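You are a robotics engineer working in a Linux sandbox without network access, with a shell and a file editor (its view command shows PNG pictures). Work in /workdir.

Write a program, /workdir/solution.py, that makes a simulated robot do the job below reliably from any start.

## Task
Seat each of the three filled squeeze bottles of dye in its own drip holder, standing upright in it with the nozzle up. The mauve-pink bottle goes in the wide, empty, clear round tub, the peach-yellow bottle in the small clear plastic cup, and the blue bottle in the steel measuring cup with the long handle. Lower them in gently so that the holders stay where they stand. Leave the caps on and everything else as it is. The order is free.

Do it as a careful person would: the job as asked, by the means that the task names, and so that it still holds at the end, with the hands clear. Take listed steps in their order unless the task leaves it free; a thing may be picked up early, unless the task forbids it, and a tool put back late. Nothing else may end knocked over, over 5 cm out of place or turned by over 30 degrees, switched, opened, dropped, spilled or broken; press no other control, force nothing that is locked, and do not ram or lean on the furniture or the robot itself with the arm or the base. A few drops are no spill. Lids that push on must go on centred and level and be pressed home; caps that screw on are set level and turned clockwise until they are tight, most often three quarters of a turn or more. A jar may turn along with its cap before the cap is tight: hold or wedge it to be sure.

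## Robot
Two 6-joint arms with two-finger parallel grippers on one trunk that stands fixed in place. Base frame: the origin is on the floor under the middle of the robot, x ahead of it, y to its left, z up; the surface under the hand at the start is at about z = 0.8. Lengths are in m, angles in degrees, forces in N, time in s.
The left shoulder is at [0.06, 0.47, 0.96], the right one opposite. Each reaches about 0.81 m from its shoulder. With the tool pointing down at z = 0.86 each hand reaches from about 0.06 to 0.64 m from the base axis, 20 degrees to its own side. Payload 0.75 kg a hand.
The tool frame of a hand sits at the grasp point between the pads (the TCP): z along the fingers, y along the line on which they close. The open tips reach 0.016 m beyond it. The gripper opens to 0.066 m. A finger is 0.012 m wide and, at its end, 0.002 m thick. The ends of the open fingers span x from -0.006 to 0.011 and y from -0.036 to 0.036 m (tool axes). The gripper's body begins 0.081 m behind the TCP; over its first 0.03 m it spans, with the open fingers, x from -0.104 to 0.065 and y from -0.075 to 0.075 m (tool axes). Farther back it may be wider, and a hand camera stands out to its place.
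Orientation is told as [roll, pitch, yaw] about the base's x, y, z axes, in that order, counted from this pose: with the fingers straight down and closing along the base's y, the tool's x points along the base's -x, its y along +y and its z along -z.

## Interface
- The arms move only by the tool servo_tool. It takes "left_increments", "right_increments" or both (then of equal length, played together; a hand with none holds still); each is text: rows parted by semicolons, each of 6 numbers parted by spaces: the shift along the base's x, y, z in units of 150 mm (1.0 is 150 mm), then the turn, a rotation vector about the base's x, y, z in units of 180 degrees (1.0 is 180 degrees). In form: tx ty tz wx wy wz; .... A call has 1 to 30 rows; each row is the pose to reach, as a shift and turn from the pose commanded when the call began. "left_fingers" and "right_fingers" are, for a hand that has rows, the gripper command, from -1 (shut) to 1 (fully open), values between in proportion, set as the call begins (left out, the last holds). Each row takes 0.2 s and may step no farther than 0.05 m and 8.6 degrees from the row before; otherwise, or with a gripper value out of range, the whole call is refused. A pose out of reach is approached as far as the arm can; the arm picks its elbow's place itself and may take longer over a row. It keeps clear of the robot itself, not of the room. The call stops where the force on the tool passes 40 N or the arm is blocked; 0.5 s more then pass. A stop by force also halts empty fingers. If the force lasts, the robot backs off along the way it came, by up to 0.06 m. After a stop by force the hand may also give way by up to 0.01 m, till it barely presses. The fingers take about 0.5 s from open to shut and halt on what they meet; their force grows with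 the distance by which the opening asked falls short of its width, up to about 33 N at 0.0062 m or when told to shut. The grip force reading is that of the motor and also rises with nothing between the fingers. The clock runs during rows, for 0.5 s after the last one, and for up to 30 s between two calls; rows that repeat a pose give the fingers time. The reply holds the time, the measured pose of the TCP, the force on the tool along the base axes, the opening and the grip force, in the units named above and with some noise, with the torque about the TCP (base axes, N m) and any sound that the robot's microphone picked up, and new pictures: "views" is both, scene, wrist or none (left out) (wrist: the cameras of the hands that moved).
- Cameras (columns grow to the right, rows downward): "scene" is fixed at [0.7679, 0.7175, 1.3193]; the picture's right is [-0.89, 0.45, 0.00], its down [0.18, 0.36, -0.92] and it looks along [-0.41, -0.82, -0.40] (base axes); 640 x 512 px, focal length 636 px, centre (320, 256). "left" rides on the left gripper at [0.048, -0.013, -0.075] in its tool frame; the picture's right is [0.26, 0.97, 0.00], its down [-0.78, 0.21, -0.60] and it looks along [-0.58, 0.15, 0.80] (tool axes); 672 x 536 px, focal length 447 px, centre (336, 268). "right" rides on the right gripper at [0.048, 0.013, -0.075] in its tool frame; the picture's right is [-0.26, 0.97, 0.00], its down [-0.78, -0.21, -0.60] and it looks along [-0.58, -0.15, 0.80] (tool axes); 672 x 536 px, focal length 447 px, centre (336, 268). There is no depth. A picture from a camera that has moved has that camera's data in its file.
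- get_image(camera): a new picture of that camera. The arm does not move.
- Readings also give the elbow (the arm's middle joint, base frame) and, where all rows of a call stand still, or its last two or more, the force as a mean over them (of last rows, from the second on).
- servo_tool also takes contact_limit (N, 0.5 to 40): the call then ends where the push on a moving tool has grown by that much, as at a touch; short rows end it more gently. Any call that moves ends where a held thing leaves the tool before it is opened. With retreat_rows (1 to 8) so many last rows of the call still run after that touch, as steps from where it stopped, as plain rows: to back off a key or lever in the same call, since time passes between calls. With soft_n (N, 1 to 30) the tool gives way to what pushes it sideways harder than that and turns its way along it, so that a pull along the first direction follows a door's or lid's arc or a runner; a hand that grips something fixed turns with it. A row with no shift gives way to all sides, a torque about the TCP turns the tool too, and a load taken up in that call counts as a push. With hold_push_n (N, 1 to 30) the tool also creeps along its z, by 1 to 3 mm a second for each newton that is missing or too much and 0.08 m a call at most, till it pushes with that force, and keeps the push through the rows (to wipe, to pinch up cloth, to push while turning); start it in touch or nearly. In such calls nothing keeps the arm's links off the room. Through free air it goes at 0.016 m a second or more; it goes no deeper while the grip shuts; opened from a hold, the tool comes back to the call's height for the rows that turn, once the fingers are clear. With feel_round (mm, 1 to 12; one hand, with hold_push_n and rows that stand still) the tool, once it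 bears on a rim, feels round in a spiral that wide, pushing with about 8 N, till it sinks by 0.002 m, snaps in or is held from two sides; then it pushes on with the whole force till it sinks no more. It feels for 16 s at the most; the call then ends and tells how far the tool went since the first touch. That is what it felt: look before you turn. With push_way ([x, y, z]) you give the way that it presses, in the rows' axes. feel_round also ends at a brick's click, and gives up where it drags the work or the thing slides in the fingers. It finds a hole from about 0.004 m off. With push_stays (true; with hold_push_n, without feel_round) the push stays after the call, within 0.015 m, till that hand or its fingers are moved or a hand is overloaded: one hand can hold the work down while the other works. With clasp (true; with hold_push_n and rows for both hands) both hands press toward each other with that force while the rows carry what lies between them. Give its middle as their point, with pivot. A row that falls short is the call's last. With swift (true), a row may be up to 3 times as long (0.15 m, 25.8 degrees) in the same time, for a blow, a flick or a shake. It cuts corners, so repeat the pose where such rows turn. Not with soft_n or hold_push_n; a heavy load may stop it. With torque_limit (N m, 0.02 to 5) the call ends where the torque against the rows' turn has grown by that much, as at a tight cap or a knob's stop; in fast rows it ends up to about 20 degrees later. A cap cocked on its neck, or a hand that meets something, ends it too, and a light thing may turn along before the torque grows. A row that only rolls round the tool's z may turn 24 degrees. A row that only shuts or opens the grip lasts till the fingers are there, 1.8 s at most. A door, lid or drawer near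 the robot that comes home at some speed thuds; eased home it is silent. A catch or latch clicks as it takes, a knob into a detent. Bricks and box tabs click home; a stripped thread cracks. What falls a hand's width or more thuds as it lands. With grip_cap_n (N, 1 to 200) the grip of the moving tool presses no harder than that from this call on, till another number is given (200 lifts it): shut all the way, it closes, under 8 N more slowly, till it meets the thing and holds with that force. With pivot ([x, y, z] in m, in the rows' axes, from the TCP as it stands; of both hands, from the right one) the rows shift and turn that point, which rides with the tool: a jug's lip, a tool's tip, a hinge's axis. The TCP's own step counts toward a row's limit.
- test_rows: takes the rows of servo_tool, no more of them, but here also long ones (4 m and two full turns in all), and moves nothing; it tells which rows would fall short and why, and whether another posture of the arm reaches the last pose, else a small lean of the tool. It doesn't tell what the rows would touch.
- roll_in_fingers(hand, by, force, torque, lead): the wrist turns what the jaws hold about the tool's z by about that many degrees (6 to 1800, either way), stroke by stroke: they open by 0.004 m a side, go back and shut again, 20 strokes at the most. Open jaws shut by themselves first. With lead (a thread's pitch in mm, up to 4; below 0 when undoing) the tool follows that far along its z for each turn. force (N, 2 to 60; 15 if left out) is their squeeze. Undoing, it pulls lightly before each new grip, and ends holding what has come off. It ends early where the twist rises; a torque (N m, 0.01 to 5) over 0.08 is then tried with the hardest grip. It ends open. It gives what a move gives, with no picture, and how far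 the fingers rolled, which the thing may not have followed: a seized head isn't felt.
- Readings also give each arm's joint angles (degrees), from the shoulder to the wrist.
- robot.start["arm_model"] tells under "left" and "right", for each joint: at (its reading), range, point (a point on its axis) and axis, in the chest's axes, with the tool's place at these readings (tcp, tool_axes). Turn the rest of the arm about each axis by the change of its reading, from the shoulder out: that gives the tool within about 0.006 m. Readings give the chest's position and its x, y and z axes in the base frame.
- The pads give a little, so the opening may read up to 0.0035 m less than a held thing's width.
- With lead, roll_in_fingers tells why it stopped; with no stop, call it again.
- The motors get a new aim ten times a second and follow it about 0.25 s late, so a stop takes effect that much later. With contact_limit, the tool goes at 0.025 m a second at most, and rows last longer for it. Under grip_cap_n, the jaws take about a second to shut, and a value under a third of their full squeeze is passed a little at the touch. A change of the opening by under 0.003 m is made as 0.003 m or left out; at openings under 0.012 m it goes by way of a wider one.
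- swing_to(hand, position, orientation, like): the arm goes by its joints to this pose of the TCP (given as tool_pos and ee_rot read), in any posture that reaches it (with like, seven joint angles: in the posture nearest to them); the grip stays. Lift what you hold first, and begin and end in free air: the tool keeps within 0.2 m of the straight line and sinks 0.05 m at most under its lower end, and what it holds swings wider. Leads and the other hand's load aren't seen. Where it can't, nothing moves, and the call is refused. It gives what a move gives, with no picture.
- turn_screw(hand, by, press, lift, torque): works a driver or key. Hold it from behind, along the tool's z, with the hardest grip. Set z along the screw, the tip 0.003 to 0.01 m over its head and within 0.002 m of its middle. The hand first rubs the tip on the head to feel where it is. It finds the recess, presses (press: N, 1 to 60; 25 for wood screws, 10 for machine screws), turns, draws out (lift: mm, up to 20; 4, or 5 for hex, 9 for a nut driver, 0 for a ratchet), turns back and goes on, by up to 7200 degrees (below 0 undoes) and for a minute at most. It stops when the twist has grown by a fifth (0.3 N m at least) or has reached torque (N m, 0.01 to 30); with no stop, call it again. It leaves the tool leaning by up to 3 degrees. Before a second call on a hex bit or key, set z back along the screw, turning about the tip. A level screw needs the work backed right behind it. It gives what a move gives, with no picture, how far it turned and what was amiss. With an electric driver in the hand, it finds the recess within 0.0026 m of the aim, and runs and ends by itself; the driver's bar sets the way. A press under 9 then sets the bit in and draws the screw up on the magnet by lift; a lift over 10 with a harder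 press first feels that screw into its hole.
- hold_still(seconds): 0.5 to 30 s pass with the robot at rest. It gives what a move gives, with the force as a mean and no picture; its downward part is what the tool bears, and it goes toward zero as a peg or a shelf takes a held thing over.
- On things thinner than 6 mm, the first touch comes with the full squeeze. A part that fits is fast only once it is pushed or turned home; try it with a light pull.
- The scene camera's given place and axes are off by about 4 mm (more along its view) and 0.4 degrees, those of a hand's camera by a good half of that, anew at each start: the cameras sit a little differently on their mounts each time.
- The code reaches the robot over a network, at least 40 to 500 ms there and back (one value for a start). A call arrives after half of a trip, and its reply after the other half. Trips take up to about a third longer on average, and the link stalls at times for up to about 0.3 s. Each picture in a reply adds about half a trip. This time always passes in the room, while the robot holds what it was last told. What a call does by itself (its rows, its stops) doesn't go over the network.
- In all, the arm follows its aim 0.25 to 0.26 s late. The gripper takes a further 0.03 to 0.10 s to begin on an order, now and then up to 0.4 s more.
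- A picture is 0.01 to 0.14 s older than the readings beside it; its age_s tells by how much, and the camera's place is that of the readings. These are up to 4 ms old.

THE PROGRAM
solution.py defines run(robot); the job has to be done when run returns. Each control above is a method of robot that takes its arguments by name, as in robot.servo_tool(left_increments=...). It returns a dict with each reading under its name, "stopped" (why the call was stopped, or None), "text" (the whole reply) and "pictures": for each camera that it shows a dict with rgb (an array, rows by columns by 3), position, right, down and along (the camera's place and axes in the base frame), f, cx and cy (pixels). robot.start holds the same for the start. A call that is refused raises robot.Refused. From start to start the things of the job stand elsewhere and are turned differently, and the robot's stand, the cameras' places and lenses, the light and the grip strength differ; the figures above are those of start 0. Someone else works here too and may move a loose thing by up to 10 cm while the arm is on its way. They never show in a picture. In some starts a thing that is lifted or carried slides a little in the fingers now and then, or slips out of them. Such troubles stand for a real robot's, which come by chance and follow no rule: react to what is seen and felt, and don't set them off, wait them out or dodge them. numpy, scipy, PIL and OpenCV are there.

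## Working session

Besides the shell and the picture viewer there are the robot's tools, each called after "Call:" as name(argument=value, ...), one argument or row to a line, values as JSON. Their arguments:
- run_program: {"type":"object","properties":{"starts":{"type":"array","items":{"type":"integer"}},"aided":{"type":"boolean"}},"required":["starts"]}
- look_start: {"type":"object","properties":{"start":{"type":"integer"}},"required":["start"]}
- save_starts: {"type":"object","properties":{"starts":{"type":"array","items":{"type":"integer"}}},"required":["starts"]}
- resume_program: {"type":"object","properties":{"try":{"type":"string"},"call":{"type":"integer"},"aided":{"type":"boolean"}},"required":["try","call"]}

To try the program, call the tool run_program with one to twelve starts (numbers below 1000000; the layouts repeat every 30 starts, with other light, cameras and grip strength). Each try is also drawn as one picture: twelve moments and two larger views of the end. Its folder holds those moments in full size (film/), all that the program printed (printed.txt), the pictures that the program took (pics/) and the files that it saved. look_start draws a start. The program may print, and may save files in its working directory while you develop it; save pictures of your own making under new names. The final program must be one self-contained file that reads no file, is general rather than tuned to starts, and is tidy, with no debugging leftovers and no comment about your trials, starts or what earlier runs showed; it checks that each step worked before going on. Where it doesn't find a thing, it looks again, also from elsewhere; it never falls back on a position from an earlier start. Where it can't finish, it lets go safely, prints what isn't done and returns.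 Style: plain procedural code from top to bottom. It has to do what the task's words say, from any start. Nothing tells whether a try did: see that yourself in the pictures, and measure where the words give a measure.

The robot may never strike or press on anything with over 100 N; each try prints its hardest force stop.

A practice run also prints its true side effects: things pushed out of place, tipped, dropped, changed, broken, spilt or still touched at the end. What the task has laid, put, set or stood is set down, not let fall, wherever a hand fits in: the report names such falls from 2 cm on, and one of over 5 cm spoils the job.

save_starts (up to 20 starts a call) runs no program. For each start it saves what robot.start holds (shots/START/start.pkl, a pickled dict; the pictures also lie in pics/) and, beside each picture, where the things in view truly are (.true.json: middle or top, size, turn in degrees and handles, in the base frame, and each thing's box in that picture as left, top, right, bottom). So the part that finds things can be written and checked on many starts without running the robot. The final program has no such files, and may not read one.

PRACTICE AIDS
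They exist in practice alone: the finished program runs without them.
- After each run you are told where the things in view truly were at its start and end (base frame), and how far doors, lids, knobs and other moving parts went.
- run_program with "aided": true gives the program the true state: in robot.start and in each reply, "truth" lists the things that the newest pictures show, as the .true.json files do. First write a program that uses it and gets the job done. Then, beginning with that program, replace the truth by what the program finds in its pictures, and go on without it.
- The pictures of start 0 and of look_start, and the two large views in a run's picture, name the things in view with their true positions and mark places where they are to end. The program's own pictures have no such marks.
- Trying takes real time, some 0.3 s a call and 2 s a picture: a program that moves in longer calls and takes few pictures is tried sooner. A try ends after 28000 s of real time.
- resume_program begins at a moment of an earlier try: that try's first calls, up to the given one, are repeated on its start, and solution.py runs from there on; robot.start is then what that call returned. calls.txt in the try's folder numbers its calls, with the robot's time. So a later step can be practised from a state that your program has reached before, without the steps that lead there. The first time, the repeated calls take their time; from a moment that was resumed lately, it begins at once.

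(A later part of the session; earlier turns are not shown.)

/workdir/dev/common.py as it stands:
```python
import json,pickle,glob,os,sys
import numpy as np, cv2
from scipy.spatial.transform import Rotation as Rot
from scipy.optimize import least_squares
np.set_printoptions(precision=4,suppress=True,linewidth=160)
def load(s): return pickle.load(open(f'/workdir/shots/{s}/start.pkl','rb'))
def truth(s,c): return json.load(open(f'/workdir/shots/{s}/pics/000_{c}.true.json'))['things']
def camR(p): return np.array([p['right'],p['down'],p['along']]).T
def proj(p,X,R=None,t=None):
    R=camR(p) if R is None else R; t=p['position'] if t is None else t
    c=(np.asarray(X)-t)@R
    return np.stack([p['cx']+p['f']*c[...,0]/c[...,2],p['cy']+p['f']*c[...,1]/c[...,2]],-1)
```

```bash
cd /workdir && cat src/p4.py; cat dev/wrap.py; cat dev/replay.py
```

```text
# ---------------------------------------------------------------- moving

FAST, CAREFUL, SLOW = 0.028, 0.018, 0.008  # most that a hand moves in one row
GRIP_FORCE = 15


def reading_for(world, hand, pose):
    """What the arm reads when its tool truly has a pose."""
    reading = pose
    for _ in range(3):
        true = pose_of(hand_body(world, hand, reading), world.belief[0])
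        reading = reading[0] + pose[0] - true[0], pose[1] @ true[1].T @ reading[1]
    return reading


def servo(world, hand, rows, **options):
    """Play rows of shifts and turns; returns whether they ran to their end."""
    text = ";".join(" ".join(f"{value:.6f}" for value in row) for row in rows)
    try:
        reply = world.robot.servo_tool(**{hand + "_increments": text}, **options)
    except world.robot.Refused:
        return False
    take_readings(world, reply)
    return not reply["stopped"] and "out of reach" not in reply["text"]


def move(world, hand, goal, pace):
    """Go straight to a pose, easing in and out.  The rows carry over the lag that the arm has now."""
    start, end = world.hands[hand].reading, reading_for(world, hand, goal)
    count = int(np.pi / 2 * length(start, end) / pace) + 1
    pos, axes = between(start, end, (1 - np.cos(np.linspace(0, np.pi, count + 1))) / 2)
    for first in range(0, count, 30):
        rows = slice(first + 1, first + 31)
        steps = np.c_[(pos[rows] - pos[first]) / 0.15, turn_of(axes[rows] @ axes[first].T) / np.pi]
        if not servo(world, hand, steps):
            return False
    return True


def settle(world, hand, goal, pace, tolerance):
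    """Move to a pose and make up for friction until the tool is there."""
    for _ in range(6):
        if not move(world, hand, goal, pace):
            return False
        if length(hand_pose(world, hand), goal) < tolerance:
            break
    return True


def follow(world, hand, poses):
    pace = CAREFUL if world.hands[hand].holds else FAST
    return all(settle(world, hand, pose, pace, 0.012) for pose in poses)


def travel(world, hand, goal):
    """Take an empty hand to a pose, round the things and the other arm."""
    other = arm_balls(OTHER[hand], *hand_pose(world, OTHER[hand]))
    room = room_for(world, {name: where(world, name)[0] for name in world.things}, other)
    for _ in range(2):
        cost, poses = route(world, hand, hand_pose(world, hand), goal, room)
        if np.isfinite(cost) and follow(world, hand, poses):
            return True
    return False


def set_fingers(world, hand, opening):
    servo(world, hand, np.zeros((2, 6)), **{hand + "_fingers": opening}, grip_cap_n=GRIP_FORCE)


# ---------------------------------------------------------------- the survey

# Stations of a hand: bearing inward from its shoulder, distance, height, pitch, and heading from that bearing.
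PARK = 10, 0.25, 1.18, 80, 0
SURVEYS = [[(62, 0.40, 1.20, 85, -35), (45, 0.24, 1.20, 80, 5), (18, 0.25, 1.18, 80, 0)],
           [(72, 0.42, 1.14, 80, -20), (42, 0.40, 1.16, 80, 10), (28, 0.33, 1.17, 80, -10)]]
AREA = np.array([0.15, -0.62]), np.array([0.86, 0.62])
TINT = {"blue bottle": (-0.07, -0.10), "mauve bottle": (0.01, 0.03), "yellow bottle": (0.05, 0.22),
        "empty tub": (0.04, 0.06), "full tub": (0.45, 0.35)}


def station(hand, bearing, distance, height, pitch, swerve):
    inward = DEG if hand == "right" else -DEG
    pos = SHOULDER[hand] + about_z(bearing * inward) @ [distance, 0, height - SHOULDER[hand][2]]
    return pos, tool_axes((bearing + swerve) * inward, pitch * DEG)


def park(world, hand):
    goal = station(hand, *PARK)
    return length(hand_pose(world, hand), goal) < 0.06 or travel(world, hand, goal)


def name_by_colour(world, views, names):
    """Share out the names of things of one shape among those that have been found."""
    found = [name for name in names if name in world.things]
    tints = [tint_of(world, views, name) for name in found]
    best = min(permutations(names, len(found)),
               key=lambda order: sum(np.nansum((tint - TINT[name]) ** 2) for tint, name in zip(tints, order)))
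    world.things.update(zip(best, [world.things.pop(name) for name in found]))


def find_missing(world, views):
    """Search for all things not yet known.

    The first match also calibrates the cameras, so a false one spoils the rest: a poor
    result is tried again, beginning with another thing.
    """
    missing = [name for name in SHAPES if name not in world.things]
    belief, things, results = world.belief, world.things, []
    for first in [i for i in (0, 4, 2, 1) if i == 0 or i < len(missing)]:
        world.belief, world.things, trials = belief, dict(things), []
        for name in missing[first:] + missing[:first]:
            trials.append(search(world, views, name, *AREA))
            if convincing(trials[-1], 0.45):
                accept(world, name, trials[-1])
        results.append((sum(trial.value for trial in trials), world.belief, world.things))
        if all(trial.value > max(0.45, 0.27 * trial.share) for trial in trials):
            break
    _, world.belief, world.things = max(results, key=lambda result: result[0])


def all_known(world):
    return all(bottle in world.things and holder in world.things for bottle, holder in HOLDER_OF.items())


def survey(world, views):
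    """Look over the table from the stations of both hands, and from others while something is missing."""
    missing = [name for name in SHAPES if name not in world.things]
    world.floor = HIGH_FLOOR
    for stations in SURVEYS:
        for hand in SHOULDER:
            park(world, hand)
        for hand in SHOULDER:
            for place in stations:
                travel(world, hand, station(hand, *place))
                views += look(world, [hand])
        views += look(world, ["scene"])
        for name in list(world.things):
            track(world, views, name)
        find_missing(world, views)
        for form in (BOTTLE, TUB):
            name_by_colour(world, views, [name for name in missing if SHAPES[name] is form])
        if all_known(world):
            break
        views = []
    world.floor = LOW_FLOOR


# ---------------------------------------------------------------- taking and seating a bottle

def has_bottle(arm):
    """Whether the fingers are round a bottle's body."""
    return 0.038 < arm.gap < 0.054


def has_changed(world, places):
    """Whether a thing no longer stands where it did."""
    return any(np.linalg.norm(where(world, name)[0] - foot) > 0.015 for name, foot in places.items())


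def reach_round(world, plan):
    """Go in from the standoff till the open fingers are round the bottle, looking on the way."""
    hand, places = plan.hand, standing_places(world)
    for now, then in ((STANDOFF, 0.05), (0.05, 0.0)):
        seen = watch(world, [hand, "scene"])[plan.bottle]
        if not confirmed(seen):
            world.lost.add(plan.bottle)
            return False
        foot, axes = where(world, plan.bottle)
        grasp = foot + GRIP_HEIGHT * axes[:, 2], plan.take[1]
        if has_changed(world, places) or not (settle(world, hand, backed(grasp, now), SLOW, 0.006) and
                                              settle(world, hand, backed(grasp, then), SLOW, 0.003 + 0.1 * then)):
            return False
    return True


def take(world, plan):
    """Grip a bottle by its upper body; if that fails, the open hand goes back to the standoff."""
    hand, arm = plan.hand, world.hands[plan.hand]
    if not travel(world, hand, backed(plan.take, STANDOFF)):
        return False
    if reach_round(world, plan):
        set_fingers(world, hand, -1)
        if has_bottle(arm):
            foot, axes = compose(inverse(hand_pose(world, hand)), where(world, plan.bottle))
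            spine, across = unit(axes[:, 2] * [1, 0, 1]), np.array([0.0, 1.0, 0.0])
            arm.grip = foot * [1, 0, 1], np.c_[np.cross(across, spine), across, spine]
            arm.holds, arm.load, arm.slide = plan.bottle, arm.grip, None
            return True
        set_fingers(world, hand, 1)
    move(world, hand, backed(plan.take, STANDOFF), SLOW)
    return False


def hanging_foot(world, hand):
    return compose(hand_pose(world, hand), world.hands[hand].load)[0]


def upright_at(world, hand, foot):
    """The tool pose in which the bottle in a hand stands upright on a point."""
    tool = hand_pose(world, hand)
    bottle = compose(tool, world.hands[hand].load)
    righting = turn(np.cross(bottle[1][:, 2], UP))
    return foot + righting @ (tool[0] - bottle[0]), righting @ tool[1]


def post_lookout(world, hand, foot, way):
    """Bring the free hand to where it sees `foot` and is clear of the way of the loaded one."""
    free, places = OTHER[hand], standing_places(world)
    centres, radii = loaded_balls(hand, *sweep(way, 0.04), world.hands[hand].load)
    room = room_for(world, places, (centres.reshape(-1, 3), np.tile(radii, len(centres))))
    hiders = [arm_balls(hand, *pose) for pose in way[-3:-1]]
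    hiders += [thing_balls(BOTTLE, where(world, name)) for name in places if name in HOLDER_OF]
    for pose in lookouts(world, free, foot, [np.concatenate(parts) for parts in zip(*hiders)], room):
        if length(hand_pose(world, free), pose) < 0.001 or travel(world, free, pose):
            return True
    return park(world, free)


def plan_carry(world, hand, foot, height):
    """Poses that lift the held bottle and bring it to `height` over `foot`, and the pose that stands it there."""
    load, places, here = world.hands[hand].load, standing_places(world), hanging_foot(world, hand)
    lifted = upright_at(world, hand, np.r_[here[:2], max(here[2], TABLE + LIFT_HEIGHT)])
    hold, ways = upright_at(world, hand, np.zeros(3)), []
    for cost, leave in stances(world, hand, hold, foot, height, room_for(world, places))[:20:2]:
        more, poses = route(world, hand, lifted, raised(leave, height), room_for(world, places, load=load))
        if np.isfinite(more):
            ways.append((cost + more, [lifted, *poses], leave))
        if len(ways) == 4:
            break
    return min(ways, key=lambda way: way[0])[1:] if ways else (None, None)


def carry(world, hand, foot, height):
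    """Lift the held bottle and bring it over `foot`.  Breaks off when a thing has moved or the bottle has slid."""
    arm, places = world.hands[hand], standing_places(world)
    way, leave = plan_carry(world, hand, foot, height)
    if not way or not post_lookout(world, hand, foot, [hand_pose(world, hand), *way, leave, backed(leave, STANDOFF)]):
        return False
    hold = inverse(arm.load)[0]
    for poses in (way[:1], way[1:]):
        watch(world, [OTHER[hand], "scene"])
        if not arm.holds or has_changed(world, places) or inverse(arm.load)[0][2] > hold[2] + 0.008:
            return False
        if not follow(world, hand, poses):
            watch(world, [OTHER[hand], "scene"])
            return False
    return True


def descend(world, hand, foot, height):
    """Lower the held bottle to `height` over `foot`, in steps short enough to correct its drift."""
    now = hanging_foot(world, hand)[2] - foot[2]
    steps = np.linspace(now, height, int(abs(now - height) / 0.02) + 2)[1:]
    return (all(move(world, hand, upright_at(world, hand, foot + step * UP), SLOW) for step in steps)
            and settle(world, hand, upright_at(world, hand, foot + height * UP), SLOW, 0.003))


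def touch_down(world, hand, foot):
    """Ease the held bottle down the last bit; returns whether it is then seen to be down."""
    for height in (0.008, 0.002, -0.001):
        move(world, hand, upright_at(world, hand, foot + height * UP), SLOW / 2)
    watch(world, [OTHER[hand], "scene"])
    return not world.hands[hand].holds or hanging_foot(world, hand)[2] < TABLE + 0.014


def centre(world, hand, holder, tolerance):
    """Look, and shift the held bottle till it hangs over the middle of its holder."""
    arm, places, rim = world.hands[hand], standing_places(world), SHAPES[holder].height
    for _ in range(4):
        seen = watch(world, [OTHER[hand], "scene"])
        if not arm.holds or has_changed(world, places):
            return False
        foot, bottom = where(world, holder)[0], hanging_foot(world, hand)
        if bottom[2] > TABLE + rim:
            world.lost.update(name for name in (holder, arm.holds) if not confirmed(seen[name]))
        off = np.linalg.norm((bottom - foot)[:2])
        if world.lost or off < tolerance:
            break
        if not settle(world, hand, upright_at(world, hand, np.r_[foot[:2], bottom[2]]), SLOW, 0.002):
            return False
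    return not world.lost and off < 2 * tolerance


def lower(world, hand, holder):
    """Lower the held bottle into its holder in steps, centring it before each."""
    rim = SHAPES[holder].height
    for tolerance, height in ((0.008, rim + 0.018), (0.003, rim - 0.012), (0.003, 0.02)):
        if not (centre(world, hand, holder, tolerance) and descend(world, hand, where(world, holder)[0], height)):
            return False
    return centre(world, hand, holder, 0.003) and touch_down(world, hand, where(world, holder)[0])


def seat(world, hand, holder):
    """Carry the held bottle to its holder and stand it there; follows a holder that has been moved."""
    arm = world.hands[hand]
    for _ in range(5):
        if not (arm.holds and has_bottle(arm)) or world.lost:
            break
        if carry(world, hand, where(world, holder)[0], hover_height(holder)) and lower(world, hand, holder):
            return True
    return False


def put_down(world, hand, spot):
    """Stand the held bottle on the table: on `spot`, or where there is room for it."""
    arm = world.hands[hand]
    for foot in [spot, spot, *free_spots(world, standing_places(world), 8)]:
        if not arm.holds:
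            return
        if not is_free(standing_places(world), foot):
            continue
        near = np.linalg.norm((hanging_foot(world, hand) - foot)[:2]) < 0.015
        if ((near or carry(world, hand, foot, LIFT_HEIGHT)) and descend(world, hand, foot, 0.02)
                and touch_down(world, hand, foot)):
            return
    if arm.holds:
        foot = np.r_[hanging_foot(world, hand)[:2], TABLE]
        descend(world, hand, foot, 0.02)
        touch_down(world, hand, foot)


def let_go(world, hand):
    """Open the fingers and draw them back from the bottle."""
    touching = world.hands[hand].gap > 0.003
    if world.hands[hand].holds:
        release(world, hand)
    set_fingers(world, hand, 1)
    tool = hand_pose(world, hand)
    for distance in (0.03, STANDOFF) if touching else ():
        move(world, hand, backed(tool, distance), SLOW * 1.5)


def transfer(world, plan):
    """Take a bottle and leave it standing, in its holder if possible.  Things lost from sight are forgotten."""
    hand = plan.hand
    if take(world, plan):
        if not (plan.holder and seat(world, hand, plan.holder)):
            put_down(world, hand, plan.spot)
        let_go(world, hand)
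        if not confirmed(watch(world, [hand, OTHER[hand], "scene"])[plan.bottle]):
            world.lost.add(plan.bottle)
    while world.lost:
        del world.things[world.lost.pop()]


def is_seated(world, bottle):
    holder = HOLDER_OF[bottle]
    if bottle not in world.things or holder not in world.things:
        return False
    return np.linalg.norm((where(world, bottle)[0] - where(world, holder)[0])[:2]) < SHAPES[holder].radius - 0.02


def run(robot):
    world = new_world(robot)
    survey(world, make_views(world, robot.start["pictures"]))
    for _ in range(14):
        waiting = [bottle for bottle, holder in HOLDER_OF.items()
                   if bottle in world.things and holder in world.things and not is_seated(world, bottle)]
        plan = next_transfer(world, waiting) if waiting else None
        if not plan:
            break
        transfer(world, plan)
        if all_known(world):
            park(world, OTHER[plan.hand])
            park(world, plan.hand)
            watch(world, ["scene"])
        else:
            survey(world, [])
    for hand in SHOULDER:
        park(world, hand)
    for bottle, holder in HOLDER_OF.items():
        if not is_seated(world, bottle):
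            print(f"Not done: the {bottle} is not in the {holder}.")


# ================= development wrapper (not part of the final program)
import pickle as _pickle, time as _time
_TN={'fuchsia dye bottle':'mauve bottle','yellow dye bottle':'yellow bottle','turquoise dye bottle':'blue bottle','clean dye tub':'empty tub','clear mixing cup':'clear cup','measuring cup':'steel cup','round dye tub':'full tub'}
_DIAG=open('diag.txt','w'); _print=print
def _say(*a): _print(*a,file=_DIAG,flush=True)
_T={}; _LOG=[]; _S=Record(n=0,views=[],clock=0,look=0)
def _f(v,k=1000): return '['+' '.join('%.1f'%(x*k) for x in v)+']'
def _truth(reply):
    for t in reply.get('truth') or []:
        if t['name'] in _TN:
            c=np.array(t['centre'],float); n=_TN[t['name']]
            if n=='steel cup': c[:2]-=0.042*np.array([np.cos(np.radians(t['yaw'])),np.sin(np.radians(t['yaw']))])
            _T[n]=(c,t.get('tilt',0))
class _Proxy:
    def __init__(s,r): s.r=r; s.start=r.start; s.Refused=r.Refused; _truth(r.start); _LOG.append(('start',{},s.strip(r.start)))
    def strip(s,reply): return {**reply,'pictures':{c:{k:v for k,v in p.items() if k!='rgb'} for c,p in reply.get('pictures',{}).items()}}
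    def __getattr__(s,name):
        def call(**kw):
            reply=getattr(s.r,name)(**kw); _S.n+=1; _S.clock=reply.get('clock') or _S.clock; _truth(reply); _LOG.append((name,kw,s.strip(reply)))
            if reply.get('stopped') or 'out of reach' in reply['text'] or 'sound' in reply['text']:
                _say('   !! call',_S.n,'stopped:',reply.get('stopped'),'|',' / '.join(l for l in reply['text'].split('\n') if not l.startswith(('left','right','chest','clock'))))
            return reply
        return call
def _draw(w,v):
    im=v.rgb[...,::-1].copy(); m=w.belief[0]
    for n,b in w.things.items():
        pose=pose_of(b,m); pts,px,nr,ex=outline(v,pose_of(v.body,m),SHAPES[n],pose[0][None],pose[1][None,:,2])
        seen=ex&in_sight(shade_for(w,m,v,n),pts,px)
        for q,s,e in zip(px[0],seen[0],ex[0]):
            if e and np.abs(q).max()<2000: cv2.circle(im,(int((q[0]-.5)*16),int((q[1]-.5)*16)),16,(0,255,0) if s else (0,0,255),-1,cv2.LINE_AA,4)
    return im
def _wrap(name,after):
    inner=globals()[name]
    def outer(*a,**k):
        r=inner(*a,**k); after(r,*a,**k); return r
    globals()[name]=outer
def _err(w,n):
    if n not in _T or n not in w.things: return None
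    p=where(w,n); h={'empty tub':0.046,'full tub':0.046,'clear cup':0.04,'steel cup':0.026}.get(n,0.085)
    return p[0]+h*p[1][:,2]-_T[n][0]
def _after_watch(trials,w,cameras):
    _S.look+=1; txt=''
    for n,t in trials.items():
        e=_err(w,n); txt+=' %s %.2f/%.1f%s'%(n[:5],t.value,t.share,'' if e is None else '(%d,%d,%d)'%tuple(np.round(e*1000)))
        if getattr(_S,'bodies',{}).get(n,t.body) is not t.body and n in standing_places(w): txt+='*NEW*'
    _say(' look %d call %d t%.0f %s:'%(_S.look,_S.n,_S.clock,''.join(c[0] for c in cameras))+txt)
    for h,arm in w.hands.items():
        if arm.holds:
            p=where(w,arm.holds); ho=HOLDER_OF[arm.holds]
            _say('    held: rel',_f(p[0]-where(w,ho)[0]) if ho in w.things else '','tilt',_f(p[1][:2,2],57.3),'slide',_f(w.belief[0][arm.slide][:2],57.3),_f(w.belief[0][arm.slide][3:]),'gap %.4f'%arm.gap,
                  'TRUE rel %s tilt %s'%(_f(_T[arm.holds][0]-np.r_[_T[ho][0][:2],0.885]),_T[arm.holds][1]) if arm.holds in _T and ho in _T else '')
    for v in _S.views: cv2.imwrite('look%02d_%s.jpg'%(_S.look,v.camera),_draw(w,v),[1,85])
def _after_look(views,w,cameras): _S.views=views; _S.bodies=dict(w.things)
_wrap('look',_after_look); _wrap('watch',_after_watch)
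_wrap('survey',lambda r,w,*a:_say('survey call',_S.n,{n:(_f(where(w,n)[0][:2]),None if _err(w,n) is None else _f(_err(w,n))) for n in w.things}))
_wrap('next_transfer',lambda p,*a:_say('PLAN',p and (p.bottle,p.hand,'pitch %.0f'%(-np.arcsin(p.take[1][2,2])/DEG),'cost %.2f'%p.cost)))
for _n in ('take','seat','lower','let_go','post_lookout','carry','put_down'):
    _wrap(_n,lambda r,w,*a,_n=_n,**k:_say(' %s -> %s call %d gaps %s'%(_n,r,_S.n,[x.gap for x in w.hands.values()])))
_wrap('travel',lambda r,w,h,g:r or _say(' travel failed',h,g[0]))
_run=run
def run(robot):
    t0=_time.process_time()
    try: _run(_Proxy(robot))
    finally:
        _pickle.dump(_LOG,open('calls.pkl','wb')); _say('END calls',_S.n,'clock',_S.clock,'cpu %.0f'%(_time.process_time()-t0))
"""Perception-only replay of a recorded try: yields the world and the views at each look."""
import sys,pickle,glob,os,time
sys.path.insert(0,'/workdir/dev')
from common import *
import core
from core import *
from surv import truths,draw
def pictures_of(run):
    fs=sorted(glob.glob(f'/workdir/runs/{run}/pics/*.png'))
    return fs
def load_run(run):
    LOG=pickle.load(open(f'/workdir/runs/{run}/calls.pkl','rb')); fs=pictures_of(run)
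    rgb=lambda f: cv2.imread(f)[...,::-1].copy()
    for f in fs[:3]: LOG[0][2]['pictures'][f.split('_')[-1][:-4]]['rgb']=rgb(f)
    ims=[r for n,kw,r in LOG if n=='get_image']
    assert len(ims)==len(fs)-3,(len(ims),len(fs))
    for r,f in zip(ims,fs[3:]): r['pictures'][f.split('_')[-1][:-4]]['rgb']=rgb(f)
    return LOG
def replay(run,on_look,n_survey=7):
    LOG=load_run(run); w=new_world(Record(start=LOG[0][2])); views=make_views(w,LOG[0][2]['pictures']); i=1; looks=0; T={}
    while i<len(LOG):
        n,kw,r=LOG[i]; take_readings(w,r); i+=1
        if n=='hold_still':
            pics={}
            while i<len(LOG) and LOG[i][0]=='get_image':
                pics.update(LOG[i][2]['pictures']); T.update(truths(LOG[i][2].get('truth') or [])); i+=1
            v=make_views(w,pics); looks+=1
            if looks<=n_survey:
                views+=v
                if looks==n_survey: find_missing(w,views); on_look(w,views,None,T,i)
                continue
            standing=standing_places(w)
            trials={name:track(w,v,name) for name in sorted(w.things,key=lambda name:name not in standing)}
            for hand,arm in w.hands.items():
                if arm.holds: arm.load=compose(inverse(hand_pose(w,hand)),where(w,arm.holds))
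            if on_look(w,v,trials,T,i)=='stop': return w
        for hand,arm in w.hands.items():
            if kw.get(hand+'_fingers')==-1 and has_bottle(arm):
                tool=hand_pose(w,hand); b=min(HOLDER_OF,key=lambda b:np.linalg.norm(where(w,b)[0][:2]-tool[0][:2]))
                foot,axes=compose(inverse(tool),where(w,b)); spine,across=unit(axes[:,2]*[1,0,1]),np.array([0.,1,0])
                arm.grip=foot*[1,0,1],np.c_[np.cross(across,spine),across,spine]; arm.holds,arm.load,arm.slide=b,arm.grip,None
            if kw.get(hand+'_fingers')==1 and arm.holds:
                foot=compose(hand_pose(w,hand),arm.load)[0]
                w.belief,w.things[arm.holds]=free_body(w.belief,(np.r_[foot[:2],TABLE+0.004],np.eye(3)),RELEASED_DOUBT); arm.holds=arm.load=None
    return w
```

```bash
cd /workdir && ls runs | tail -30; cat runs/009_35*/diag.txt 2>/dev/null | cut -c1-260 || true
```

```text
007_start12
007_start13
007_start2
007_start3
007_start4
007_start5
007_start6
007_start7
007_start8
007_start9
008_start14
008_start15
008_start16
008_start17
008_start18
008_start19
008_start30
008_start31
008_start32
008_start33
008_start34
008_start35
009_start0
009_start12
009_start13
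009_start19
009_start3
009_start30
009_start33
009_start35
```

```bash
cd /workdir && cat runs/009_start35/diag.txt | cut -c1-250; ls runs/009_start35 | head -80; cat dev/slides.py
```

```text
survey call 22 {'clear cup': ('[422.4 -146.6]', '[1.1 3.4 0.2]'), 'steel cup': ('[540.1 -61.3]', '[1.3 3.8 -0.0]'), 'yellow bottle': ('[324.5 -241.5]', '[1.1 3.6 0.0]'), 'blue bottle': ('[331.3 171.1]', '[0.6 2.8 -0.1]'), 'mauve bottle': ('[480.6 339
PLAN ('blue bottle', 'right', 'pitch 30', 'cost 0.74')
 look 1 call 27 t68 rs: clear 0.64/1.0(1,4,0) steel 0.48/1.0(1,4,0) yello 0.60/1.0(1,4,0) blue  0.57/1.1(0,3,0) mauve 0.84/1.9(0,3,0) empty 0.50/1.3(0,3,0) full  0.27/0.4(1,4,0)
 look 2 call 32 t73 rs: clear 0.64/1.0(1,4,0) steel 0.48/1.0(1,4,0) yello 0.60/1.0(1,4,0) blue  0.52/1.1(0,3,0) mauve 0.82/1.8(0,3,0) empty 0.47/1.0(1,3,0) full  0.27/0.4(1,4,0)
 take -> True call 35 gaps [0.0661, 0.0483]
 post_lookout -> True call 36 gaps [0.0661, 0.0483]
 look 3 call 39 t86 ls: clear 0.83/1.3(1,3,0) steel 0.80/2.0(2,4,0) yello 0.60/1.0(1,3,0) mauve 0.20/0.7(0,3,0) empty 0.47/1.0(1,3,0) full  0.32/0.8(1,3,0) blue  0.18/0.4(1,4,-1)
    held: rel [-208.4 234.3 -0.5] tilt [-0.1 -0.0] slide [0.1 0.1] [0.3 -0.0 0.3] gap 0.0483 TRUE rel [-207.9 233.7 0.0] tilt 0
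 look 4 call 44 t92 ls: clear 0.83/1.3(1,3,0) steel 0.82/2.0(2,4,0) yello 0.60/1.0(1,3,0) mauve 0.20/0.7(1,3,0) empty 0.46/1.0(1,3,0) full  0.35/0.8(1,3,0) blue  0.22/0.4(0,4,-2)
    held: rel [-209.2 237.1 125.2] tilt [0.1 -0.6] slide [0.2 -0.7] [0.5 0.0 0.4] gap 0.0483 TRUE rel [-206.9 235.7 127.0] tilt 1
 carry -> True call 46 gaps [0.0661, 0.0479]
 look 5 call 49 t102 ls: clear 0.81/1.3(2,3,0) steel 0.77/2.0(2,3,0) yello 0.60/1.0(2,3,0) mauve 0.00/0.0(1,3,0) empty 0.32/0.8(2,3,0) full  0.35/0.8(2,3,0) blue  0.64/1.3(0,4,0)
    held: rel [-0.2 3.0 97.7] tilt [-0.1 -2.4] slide [0.2 -2.1] [-0.0 0.1 0.0] gap 0.0479 TRUE rel [2.1 -1.3 97.0] tilt 1
 look 6 call 55 t107 ls: clear 0.82/1.3(2,3,0) steel 0.72/1.8(2,3,0) yello 0.60/1.0(1,3,0) mauve 0.00/0.0(1,3,0) empty 0.25/0.6(2,3,0) full  0.35/0.7(2,3,0) blue  0.71/1.3(0,3,1)
    held: rel [0.8 -2.4 69.0] tilt [-0.4 1.7] slide [-0.3 -0.7] [0.4 0.0 0.2] gap 0.0479 TRUE rel [2.1 -0.3 68.0] tilt 1
 look 7 call 63 t114 ls: clear 0.82/1.3(2,3,0) steel 0.63/1.7(2,3,0) yello 0.60/1.0(1,3,0) mauve 0.00/0.0(1,3,0) empty 0.00/0.0(2,3,0) full  0.27/0.4(2,2,0) blue  0.68/1.3(1,6,0)
    held: rel [1.3 1.5 38.5] tilt [-0.0 0.3] slide [-0.4 -0.6] [1.9 0.0 0.0] gap 0.0479 TRUE rel [2.1 -1.3 38.0] tilt 1
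 look 8 call 68 t119 ls: clear 0.82/1.3(2,3,0) steel 0.65/1.7(2,3,0) yello 0.60/1.0(1,3,0) mauve 0.00/0.0(1,3,0) empty 0.00/0.0(1,3,0) full  0.27/0.4(2,3,0) blue  0.46/1.3(1,-1,-4)
    held: rel [0.2 -8.8 13.0] tilt [0.0 1.1] slide [-0.4 0.5] [-2.0 -0.2 -5.1] gap 0.0479 TRUE rel [1.1 -3.3 17.0] tilt 1
 look 9 call 77 t126 ls: clear 0.82/1.3(2,3,0) steel 0.65/1.7(2,3,0) yello 0.59/1.0(1,3,0) mauve 0.00/0.0(1,3,0) empty 0.00/0.0(1,3,0) full  0.27/0.4(2,3,0) blue  0.36/1.3(0,21,4)
    held: rel [-4.7 50.1 22.1] tilt [1.5 -20.2] slide [3.4 -20.3] [5.6 -0.4 11.8] gap 0.0479 TRUE rel [-0.9 2.7 12.0] tilt 1
 look 10 call 86 t136 ls: clear 0.82/1.3(2,3,0) steel 0.54/1.6(2,4,0)*NEW* yello 0.60/1.0(1,3,0) mauve 0.00/0.0(1,3,0) empty 0.12/0.4(2,3,0) full  0.27/0.4(2,3,0) blue  0.43/1.3(0,20,-6)
    held: rel [-5.9 27.7 18.6] tilt [0.4 4.1] slide [3.2 -15.8] [8.1 0.2 7.2] gap 0.0479 TRUE rel [-3.8 17.2 24.0] tilt 19
 lower -> False call 86 gaps [0.0661, 0.0479]
 post_lookout -> True call 87 gaps [0.0661, 0.0479]
 look 11 call 90 t140 ls: clear 0.97/1.6(2,3,0) steel 0.51/1.4(2,3,0) yello 0.60/1.0(1,3,0) mauve 0.00/0.0(1,3,0) empty 0.12/0.3(1,3,0) full  0.27/0.4(2,3,0) blue  0.56/1.3(0,7,5)
    held: rel [-3.7 -9.0 34.6] tilt [-1.0 19.7] slide [-0.6 -0.3] [1.3 -0.1 7.4] gap 0.0479 TRUE rel [-3.8 16.2 24.0] tilt 19
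 look 12 call 94 t145 ls: clear 0.96/1.6(2,3,0) steel 0.81/2.0(2,4,0) yello 0.60/1.0(2,3,0) mauve 0.06/0.3(1,3,0) empty 0.33/0.8(2,3,0) full  0.27/0.4(2,2,0) blue  0.41/1.0(1,2,-1)
    held: rel [0.8 -9.8 122.9] tilt [-0.8 14.9] slide [-0.6 -1.5] [-0.9 -0.1 0.6] gap 0.0479 TRUE rel [0.2 14.2 121.0] tilt 15
 carry -> True call 95 gaps [0.0661, 0.0479]
 look 13 call 98 t148 ls: clear 0.96/1.6(2,3,0) steel 0.82/2.0(2,3,0) yello 0.60/1.0(2,3,0) mauve 0.00/0.0(1,3,0) empty 0.33/0.8(2,3,0) full  0.27/0.4(2,3,0) blue  0.52/1.2(2,2,-1)
    held: rel [-3.6 -38.1 111.0] tilt [0.8 14.9] slide [-0.0 -1.2] [-0.9 -0.4 0.2] gap 0.0479 TRUE rel [-2.8 -14.8 109.0] tilt 15
 look 14 call 104 t154 ls: clear 0.97/1.6(2,3,0) steel 0.81/2.0(2,3,0) yello 0.60/1.0(2,3,0) mauve 0.00/0.0(1,3,0) empty 0.34/0.8(2,3,0) full  0.27/0.4(2,3,0) blue  0.54/1.1(2,4,0)
    held: rel [-0.4 -0.3 112.5] tilt [-0.4 0.6] slide [-0.4 -0.9] [-0.3 -0.2 -0.1] gap 0.0479 TRUE rel [-0.8 0.2 113.0] tilt 0
 look 15 call 111 t162 ls: clear 0.97/1.6(2,3,0) steel 0.74/1.8(2,3,0) yello 0.60/1.0(2,3,0) mauve 0.00/0.0(1,3,0) empty 0.15/0.4(2,3,0) full  0.27/0.4(2,2,0) blue  0.80/1.6(2,3,0)
    held: rel [-0.2 1.4 69.2] tilt [0.2 -0.4] slide [-0.3 -0.9] [-0.4 -0.1 -0.6] gap 0.0479 TRUE rel [0.2 1.2 69.0] tilt 1
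 look 16 call 117 t167 ls: clear 0.98/1.6(2,3,0) steel 0.68/1.7(2,3,0) yello 0.60/1.0(2,3,0) mauve 0.00/0.0(1,3,0) empty 0.08/0.3(2,3,0) full  0.27/0.4(2,2,0) blue  0.83/1.6(1,3,-1)
    held: rel [-0.9 0.2 38.1] tilt [0.4 -0.2] slide [-0.0 -1.2] [-0.4 -0.1 -1.0] gap 0.0479 TRUE rel [0.2 0.2 39.0] tilt 1
 look 17 call 124 t173 ls: clear 0.98/1.6(2,3,0) steel 0.72/1.7(2,3,0) yello 0.60/1.0(2,3,0) mauve 0.00/0.0(1,3,0) empty 0.00/0.0(2,3,0) full  0.27/0.4(2,2,0) blue  0.60/1.5(2,2,-1)
    held: rel [-1.3 0.3 20.3] tilt [0.5 0.2] slide [-0.0 -1.2] [-0.9 -0.3 -0.9] gap 0.0479 TRUE rel [-0.8 1.2 21.0] tilt 1
 look 18 call 130 t179 ls: clear 0.99/1.6(2,3,0) steel 0.73/1.7(3,3,0) yello 0.60/1.0(2,3,0) mauve 0.00/0.0(1,3,0) empty 0.00/0.0(2,3,0) full  0.27/0.4(2,2,0) blue  0.60/1.4(2,3,0)
    held: rel [0.6 1.5 3.4] tilt [-0.1 -0.6] slide [0.1 -1.3] [-0.8 -0.3 -1.1] gap 0.0479 TRUE rel [1.2 0.2 4.0] tilt 0
 lower -> True call 130 gaps [0.0661, 0.0479]
 seat -> True call 130 gaps [0.0661, 0.0479]
 let_go -> None call 133 gaps [0.0661, 0.0661]
 look 19 call 137 t186 rls: clear 0.99/1.6(2,3,0) steel 0.69/1.7(2,3,0) yello 0.60/1.0(1,3,0) blue  0.81/2.0(2,3,-1) mauve 0.02/0.4(1,3,0) empty 0.32/1.0(2,3,0) full  0.27/0.4(2,2,0)
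 look 20 call 142 t201 s: clear 0.63/1.0(2,3,0) steel 0.36/0.9(2,3,0) yello 0.60/1.0(1,3,0) blue  0.40/0.9(2,3,-1) mauve 0.35/0.9(1,3,0) empty 0.35/0.8(2,3,0) full  0.27/0.4(2,2,0)
PLAN ('mauve bottle', 'left', 'pitch 45', 'cost 0.99')
 look 21 call 146 t208 ls: clear 0.80/1.3(2,3,0) steel 0.43/1.1(3,2,0) yello 0.60/1.0(2,3,0) blue  0.40/0.9(2,3,-1) mauve 0.68/1.5(2,2,0) empty 0.53/1.2(2,2,0) full  0.27/0.4(2,2,0)
 look 22 call 151 t213 ls: clear 0.63/1.0(2,2,0) steel 0.31/0.9(3,2,0) yello 0.60/1.0(2,3,0) blue  0.40/0.9(2,2,-1) mauve 0.68/1.5(2,2,0) empty 0.36/0.8(2,2,0) full  0.27/0.4(2,2,0)
 take -> True call 155 gaps [0.0467, 0.0661]
 post_lookout -> True call 156 gaps [0.0467, 0.0661]
 look 23 call 159 t228 rs: clear 0.63/1.0(2,3,0) steel 0.34/0.9(3,2,0) yello 0.60/1.0(2,3,0) blue  0.39/0.9(2,3,-1) empty 0.81/1.8(2,2,0) full  0.27/0.4(2,2,0) mauve 0.79/1.6(2,1,1)
    held: rel [-44.5 177.0 1.7] tilt [0.1 -0.4] slide [-0.0 0.2] [0.6 -0.1 0.7] gap 0.0467 TRUE rel [-44.0 178.0 0.0] tilt 0
 look 24 call 164 t234 rs: clear 0.63/1.0(2,3,0) steel 0.36/0.9(3,3,0) yello 0.60/1.0(2,3,0) blue  0.39/0.9(2,3,-1) empty 0.79/1.8(2,2,0) full  0.27/0.4(2,2,0) mauve 0.92/1.9(2,0,0)
    held: rel [-44.0 177.1 127.2] tilt [-0.0 -0.7] slide [0.3 0.7] [1.3 -0.3 0.2] gap 0.0467 TRUE rel [-44.0 179.0 127.0] tilt 0
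 carry -> True call 165 gaps [0.0467, 0.0661]
 look 25 call 168 t239 rs: clear 0.63/1.0(2,3,0) steel 0.35/0.9(3,2,0) yello 0.60/1.0(2,3,0) blue  0.39/0.9(2,3,-1) empty 0.78/1.8(2,2,0) full  0.27/0.4(2,2,0) mauve 0.73/1.5(2,0,0)
    held: rel [0.5 1.3 147.0] tilt [-1.8 -0.8] slide [0.4 0.3] [1.0 -0.5 0.4] gap 0.0467 TRUE rel [-2.0 3.0 146.0] tilt 2
 look 26 call 174 t245 rs: clear 0.63/1.0(2,3,0) steel 0.36/0.9(3,2,0) yello 0.60/1.0(2,3,0) blue  0.39/0.9(2,3,-1) empty 0.73/1.7(2,2,0) full  0.27/0.4(2,2,0) mauve 0.79/1.6(2,1,1)
    held: rel [0.5 1.7 110.1] tilt [0.2 -0.3] slide [0.4 0.4] [0.7 -0.4 0.9] gap 0.0467 TRUE rel [1.0 3.0 109.0] tilt 1
 look 27 call 180 t250 rs: clear 0.63/1.0(2,3,0) steel 0.36/0.9(3,2,0) yello 0.60/1.0(2,3,0) blue  0.41/0.9(2,3,-1) empty 0.73/1.7(2,2,0) full  0.27/0.4(2,2,0) mauve 0.87/1.7(2,1,0)
    held: rel [0.9 1.3 77.8] tilt [0.1 0.0] slide [0.3 0.5] [0.5 -0.4 0.5] gap 0.0467 TRUE rel [1.0 3.0 77.0] tilt 1
 look 28 call 187 t257 rs: clear 0.63/1.0(2,3,0) steel 0.35/0.9(3,2,0) yello 0.60/1.0(2,3,0) blue  0.42/0.9(2,3,-1) empty 0.74/1.7(2,2,0) full  0.27/0.4(2,2,0) mauve 0.84/1.5(2,1,0)
    held: rel [-0.9 -1.6 18.4] tilt [0.2 0.7] slide [-0.0 -0.2] [0.1 -0.5 0.1] gap 0.0467 TRUE rel [0.0 1.0 18.0] tilt 1
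 look 29 call 193 t262 rs: clear 0.63/1.0(2,3,0) steel 0.32/0.9(3,2,0) yello 0.60/1.0(2,3,0) blue  0.42/0.9(2,3,-1) empty 0.74/1.6(2,2,0) full  0.27/0.4(2,2,0) mauve 0.75/1.5(2,1,0)
    held: rel [-0.7 2.2 4.9] tilt [0.9 -1.0] slide [-0.4 1.6] [-0.5 -0.4 0.6] gap 0.0467 TRUE rel [1.0 2.0 4.0] tilt 1
 lower -> True call 193 gaps [0.0467, 0.0661]
 seat -> True call 193 gaps [0.0467, 0.0661]
 let_go -> None call 196 gaps [0.0657, 0.0661]
 look 30 call 200 t271 lrs: clear 0.93/1.5(2,2,0) steel 0.70/1.7(2,2,0) yello 0.60/1.0(1,3,0) blue  0.52/1.4(2,3,-1) mauve 1.15/2.2(2,2,-1) empty 0.73/1.7(2,2,-1) full  0.27/0.4(2,2,0)
 look 31 call 205 t285 s: clear 0.63/1.0(2,2,0) steel 0.37/0.9(2,2,0) yello 0.60/1.0(1,3,0) blue  0.42/0.9(2,3,-1) mauve 0.32/0.6(2,2,-1) empty 0.33/0.8(2,2,-1) full  0.27/0.4(2,2,0)
PLAN ('yellow bottle', 'right', 'pitch 45', 'cost 0.65')
 look 32 call 209 t292 rs: clear 1.25/2.0(2,2,0) steel 0.74/1.7(2,2,0) yello 0.71/1.3(1,3,0) blue  0.49/1.3(2,3,-1) mauve 0.72/1.6(1,2,-1) empty 0.45/1.3(2,2,-1) full  0.27/0.4(2,2,0)
 look 33 call 214 t297 rs: clear 1.22/2.0(2,2,0) steel 0.65/1.5(2,2,0) yello 0.63/1.2(1,3,0) blue  0.46/1.2(2,3,-1) mauve 0.70/1.6(1,2,-1) empty 0.41/1.3(2,2,-1) full  0.27/0.4(2,2,0)
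 take -> True call 217 gaps [0.0657, 0.0475]
 post_lookout -> True call 219 gaps [0.0657, 0.0475]
 look 34 call 222 t313 ls: clear 1.23/2.0(2,2,0) steel 0.69/1.7(2,2,0) blue  0.56/1.5(2,3,-1) mauve 0.32/0.6(2,2,-1) empty 0.33/0.8(2,2,-1) full  0.63/1.4(2,2,0) yello 0.22/0.4(2,3,-1)
    held: rel [-98.5 -94.0 0.1] tilt [0.5 0.1] slide [0.0 0.1] [0.3 -0.0 0.1] gap 0.0475 TRUE rel [-98.0 -94.0 1.0] tilt 1
 look 35 call 227 t318 ls: clear 1.21/2.0(2,2,0) steel 0.72/1.7(2,2,0) blue  0.55/1.5(2,3,-1) mauve 0.32/0.6(2,2,-1) empty 0.33/0.8(2,2,-1) full  0.64/1.4(2,2,0) yello 0.31/0.5(2,3,-1)
    held: rel [-99.0 -95.5 123.7] tilt [0.3 0.0] slide [0.1 -0.3] [0.6 -0.1 -0.3] gap 0.0475 TRUE rel [-98.0 -96.0 125.0] tilt 0
 carry -> True call 228 gaps [0.0657, 0.0475]
 look 36 call 231 t326 ls: clear 1.20/2.0(2,2,0) steel 0.69/1.7(2,2,0) blue  0.54/1.5(2,2,-1) mauve 0.32/0.6(2,2,-1) empty 0.33/0.8(2,2,-1) full  0.56/1.1(2,2,0) yello 0.77/1.5(2,2,0)
    held: rel [1.1 -7.1 129.8] tilt [-0.3 2.5] slide [0.1 0.2] [0.8 -0.1 0.2] gap 0.0475 TRUE rel [1.0 -3.0 130.0] tilt 3
 look 37 call 239 t334 ls: clear 1.08/1.8(2,2,0) steel 0.70/1.7(2,2,0) blue  0.55/1.5(2,2,-1) mauve 0.32/0.6(2,2,-1) empty 0.33/0.8(2,2,-1) full  0.49/1.0(2,2,0) yello 0.84/1.6(1,2,0)
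    held: rel [0.7 1.7 97.7] tilt [-0.3 0.2] slide [-0.1 0.1] [0.9 0.0 0.1] gap 0.0475 TRUE rel [1.0 2.0 98.0] tilt 0
 look 38 call 245 t340 ls: clear 1.04/1.7(2,2,0) steel 0.69/1.7(2,2,0) blue  0.51/1.5(2,2,-1) mauve 0.32/0.6(2,2,-1) empty 0.34/0.8(2,2,-1) full  0.49/1.0(2,2,0) yello 0.95/1.8(2,4,2)
    held: rel [-0.8 0.7 66.7] tilt [0.2 -0.2] slide [0.1 0.1] [0.7 0.2 1.4] gap 0.0475 TRUE rel [0.0 -1.0 65.0] tilt 0
 look 39 call 252 t346 ls: clear 1.02/1.7(2,3,0) steel 0.73/1.7(2,2,0) blue  0.57/1.4(2,2,-1) mauve 0.32/0.6(2,2,-1) empty 0.34/0.8(2,2,-1) full  0.40/0.8(2,2,0) yello 0.79/1.9(1,3,0)
    held: rel [-0.1 -2.1 16.5] tilt [-0.3 0.3] slide [-0.3 -0.1] [0.7 0.1 -0.1] gap 0.0475 TRUE rel [0.0 -1.0 17.0] tilt 0
 look 40 call 258 t352 ls: clear 1.00/1.7(1,0,0) steel 0.67/1.7(2,2,0) blue  0.56/1.4(2,2,-1) mauve 0.32/0.6(2,2,-1) empty 0.33/0.8(2,2,-1) full  0.39/0.7(2,2,0) yello 0.82/1.9(3,-1,-3)
    held: rel [1.4 -2.0 0.8] tilt [0.2 0.5] slide [-0.8 1.0] [0.5 -0.6 -2.6] gap 0.0475 TRUE rel [0.0 0.0 4.0] tilt 1
 lower -> True call 258 gaps [0.0657, 0.0475]
 seat -> True call 258 gaps [0.0657, 0.0475]
 let_go -> None call 261 gaps [0.0657, 0.0661]
 look 41 call 265 t359 rls: clear 1.03/1.7(2,0,0) steel 0.83/2.0(2,2,0) yello 1.21/2.6(2,-1,-2) blue  0.86/2.1(2,2,-1) mauve 0.32/0.6(2,2,-1) empty 0.34/0.8(2,2,-1) full  0.49/1.0(2,2,0)
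 look 42 call 270 t374 s: clear 0.53/0.9(2,0,0) steel 0.37/0.9(2,2,0) yello 0.50/1.0(2,-1,-2) blue  0.43/0.9(2,2,-1) mauve 0.32/0.6(2,2,-1) empty 0.34/0.8(2,2,-1) full  0.27/0.4(2,2,0)
END calls 270 clock 373.6 cpu 38
calls.pkl
calls.txt
diag.txt
film
film.png
look01_right.jpg
look01_scene.jpg
look02_right.jpg
look02_scene.jpg
look03_left.jpg
look03_scene.jpg
look04_left.jpg
look04_scene.jpg
look05_left.jpg
look05_scene.jpg
look06_left.jpg
look06_scene.jpg
look07_left.jpg
look07_scene.jpg
look08_left.jpg
look08_scene.jpg
look09_left.jpg
look09_scene.jpg
look10_left.jpg
look10_scene.jpg
look11_left.jpg
look11_scene.jpg
look12_left.jpg
look12_scene.jpg
look13_left.jpg
look13_scene.jpg
look14_left.jpg
look14_scene.jpg
look15_left.jpg
look15_scene.jpg
look16_left.jpg
look16_scene.jpg
look17_left.jpg
look17_scene.jpg
look18_left.jpg
look18_scene.jpg
look19_left.jpg
look19_right.jpg
look19_scene.jpg
look20_scene.jpg
look21_left.jpg
look21_scene.jpg
look22_left.jpg
look22_scene.jpg
look23_right.jpg
look23_scene.jpg
look24_right.jpg
look24_scene.jpg
look25_right.jpg
look25_scene.jpg
look26_right.jpg
look26_scene.jpg
look27_right.jpg
look27_scene.jpg
look28_right.jpg
look28_scene.jpg
look29_right.jpg
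look29_scene.jpg
look30_left.jpg
look30_right.jpg
look30_scene.jpg
look31_scene.jpg
look32_right.jpg
look32_scene.jpg
look33_right.jpg
look33_scene.jpg
look34_left.jpg
look34_scene.jpg
look35_left.jpg
look35_scene.jpg
look36_left.jpg
look36_scene.jpg
look37_left.jpg
look37_scene.jpg
look38_left.jpg
import sys,re,glob
for f in sorted(glob.glob(f'/workdir/runs/{sys.argv[1]}_start*/diag.txt'),key=lambda f:int(re.search(r'start(\d+)',f).group(1))):
    print(f.split('/')[3],end=' ')
    for l in open(f):
        if l.startswith('PLAN'): print('\n    ',l[5:14].strip("('"),end=' ')
        m=re.search(r'slide \[(\S+) (\S+)\] \[(\S+) (\S+) (\S+)\]',l)
        if m: print('%.0f(%.0f°)'%(float(m[5]),float(m[2])) if abs(float(m[2]))>3 else '%.0f'%float(m[5]),end=' ')
    print()
```

```bash
cd /workdir && for r in 007 008 009; do python3 dev/slides.py $r | awk '{printf "%s", $0; if (NR%4==0) printf "\n"; else printf " |"}' | cut -c1-240; echo; done
```

```text
007_start2  |     yellow  -0 -0 -1 -1 -0 -2 -3  |     blue bo 0 1 0 1 0 -0 -1  |     mauve b -1 -0 1 2 2 1 1 
007_start3  |     mauve b 0 -0 0 1 0 0 0 0 0 0 1 1 1  |007_start4  |     yellow  1 1 2 2 2 2 -1 
     mauve b -0 -2 -2 -2 -1 -2 -1  |     blue bo -0 -0 -0 0 0 -1 -0  |007_start5  |     mauve b 0 0 0 0 0 -0 -1 
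     blue bo 0 -1 -1 -1 -3(-4°) -3(-5°) -3(-5°) -5(-5°) -5(-5°)  |     yellow  0 0 0 1 1 0 -2  |007_start6  |     mauve b -1 0 -1 0 1 0 1 -1 -1 -1 
     yellow  -1 -6 -9 -10 -9 -10 -16  |     blue bo 0 2 1 1 -5(-3°) -6 -6 -6 -6  |007_start7  |     mauve b -0 1 -1 0 -0 0 0 
     yellow  0 -0 -0 -0 2 -2 -5  |     blue bo 1 -0 1 1 3 2 2  |007_start8  |     mauve b 0 -0 -1 -1 -0 -0 -1 -1 
     blue bo 0 1 1 1 2 -1 -0  |     yellow  -0 -3 -4 -4 -3 -4 -5  |007_start9  |     mauve b 0 -0 1 0 1 0 0 
     yellow  1 1 0 1 1 1 -2  |     blue bo 0 0 2 1 2 2 2  |007_start10  |     blue bo 0 -1 -1 -0 -0 -0 -1 -0 
     mauve b 1 1 1 2 2 0 0  |     yellow  0 -0 0 0 1 1 -5  |007_start11  |     mauve b 0 -0 -0 -0 -0 -0 0 
     yellow  0 0 -0 -0 0 -0 0  |     blue bo -0 -1 -0 0 1 1 0 -0  |007_start12  |     mauve b 0 -0 -3 1 1 0 0 
     yellow  0 0 -86  |007_start13  |     mauve b 0 -0 -0 0 0 -0 -0  |     yellow  -0 -29 -29 -29 -28 -29 -33 
     blue bo 1 0 -0 1 1 -1 -0  |

008_start14  |     mauve b 1 1 -0 -1 1 -0 1 -0 -0 -0  |     yellow  -0 0 -1 -1 -0 0 -0 -3  |     blue bo -0 -1 1 1 0 1 -1 
008_start15  |     mauve b -0 3 2 2 2 2 1  |     yellow  0 1 -0 1 0 1 -1  |     blue bo -1 1 -0 -0 -2 -1 -1 
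008_start16  |     mauve b 0 1 1 1 1 -0 -0  |     blue bo -0 -1 -1 -1 2 0 0  |     yellow  0 -1 -1 -1 -0 -0 -2 
008_start17  |     mauve b -0 -1 -0 -0 -0 -1 -0  |     yellow  -0 -0 -0 -1 -1 -0 -1  |     blue bo 0 -1 0 1 1 1 1 
008_start18  |     yellow  0 0 0 0 1 0 -2  |     blue bo 0 1 1 0 -0 -0 -0  |     mauve b -1 -2 -1 -2 -1 -1 -1 
008_start19  |     mauve b -1 0 -5 -5 -5 -6 -6  |     yellow  -0 -18 -21 -24 -23  |008_start30 
     yellow  0 0 -4 -4 -3 -4 -7  |     blue bo 0 2 -4 -3  |008_start31  |     yellow  -0 -0 -0 0 1 0 -3 
     blue bo 0 0 -0 -0 -0 0 0  |     mauve b 0 0 2 1 2 0 1  |008_start32  |     mauve b -1 -1 0 -3 -2 -3 -3 
     yellow  -1 -1 -2 -1 -0 -1 -1 -2  |     blue bo -0 -0 -2 -2 -2 -3 -4  |008_start33  |     mauve b -1 -89 -90 
008_start34  |     mauve b -0 -1 -2 -2 -1 -3 -2  |     yellow  1 2 2 2 3 2 -0  |     blue bo -3 -1 1 0 1 0 1 
008_start35  |     blue bo 0 -0 0 -0 1 1 1 1 0  |     mauve b -0 -2 1 0 1 -0 -0  |     yellow  -0 0 0 0 1 -2 -6 

009_start0  |     yellow  1 0 -2 -1 -1 -1 -2  |     blue bo 0 0 -1 -1 -0 -1 -1  |     mauve b -0 0 -0 -0 0 2 3 5 7(-4°) 3 
009_start3  |     mauve b 0 0 0 0 -0 0 0 0 0  |     yellow  -0 -1 -1 -1 -1 -1 -1  |     blue bo -0 -1 -0 0 1 1 -9 
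009_start12  |     mauve b -1 -0 0 -9 -2 -2 -3 -2  |     yellow  0 -1 -2 -1 -2 -2 -2  |     blue bo 1 
     blue bo 0 -0 -5 -5 -3 -5 -3  |     yellow   |009_start13  |     mauve b -1 0 -0 1 1 0 0 
     blue bo 1 1 0 0 0 0 1  |     yellow  0 -1 0 0 0 1 -2  |009_start19  |     mauve b -0 -0 -0 -0 0 -1 -0 
     yellow  -0 -3 -2 -1 -1 -1 -4  |     blue bo 5 2 0 0 -1 -1 0  |009_start30  |     yellow  0 
     yellow  0 0 -3 -2 -2 -3 -3  |     blue bo 0 1 -2 -2 -0 -1 -3  |     mauve b 0 0 0 0 0 1 0  |009_start33 
     mauve b -1 -20 -21 -21 -24 -24 -23 -25 -24  |     yellow  -0  |     yellow  -0 -19 -20 -20 -25 -25 -25 -25 -30  |     blue bo -0 0 1 1 0 0 0 
009_start35  |     blue bo 0 0 0 0 0 -5 12(-20°) 7(-16°) 7 1 0 -0 -1 -1 -1 -1  |     mauve b 1 0 0 1 0 0 1  |     yellow  0 -0 0 0 1 -0 -3 
```

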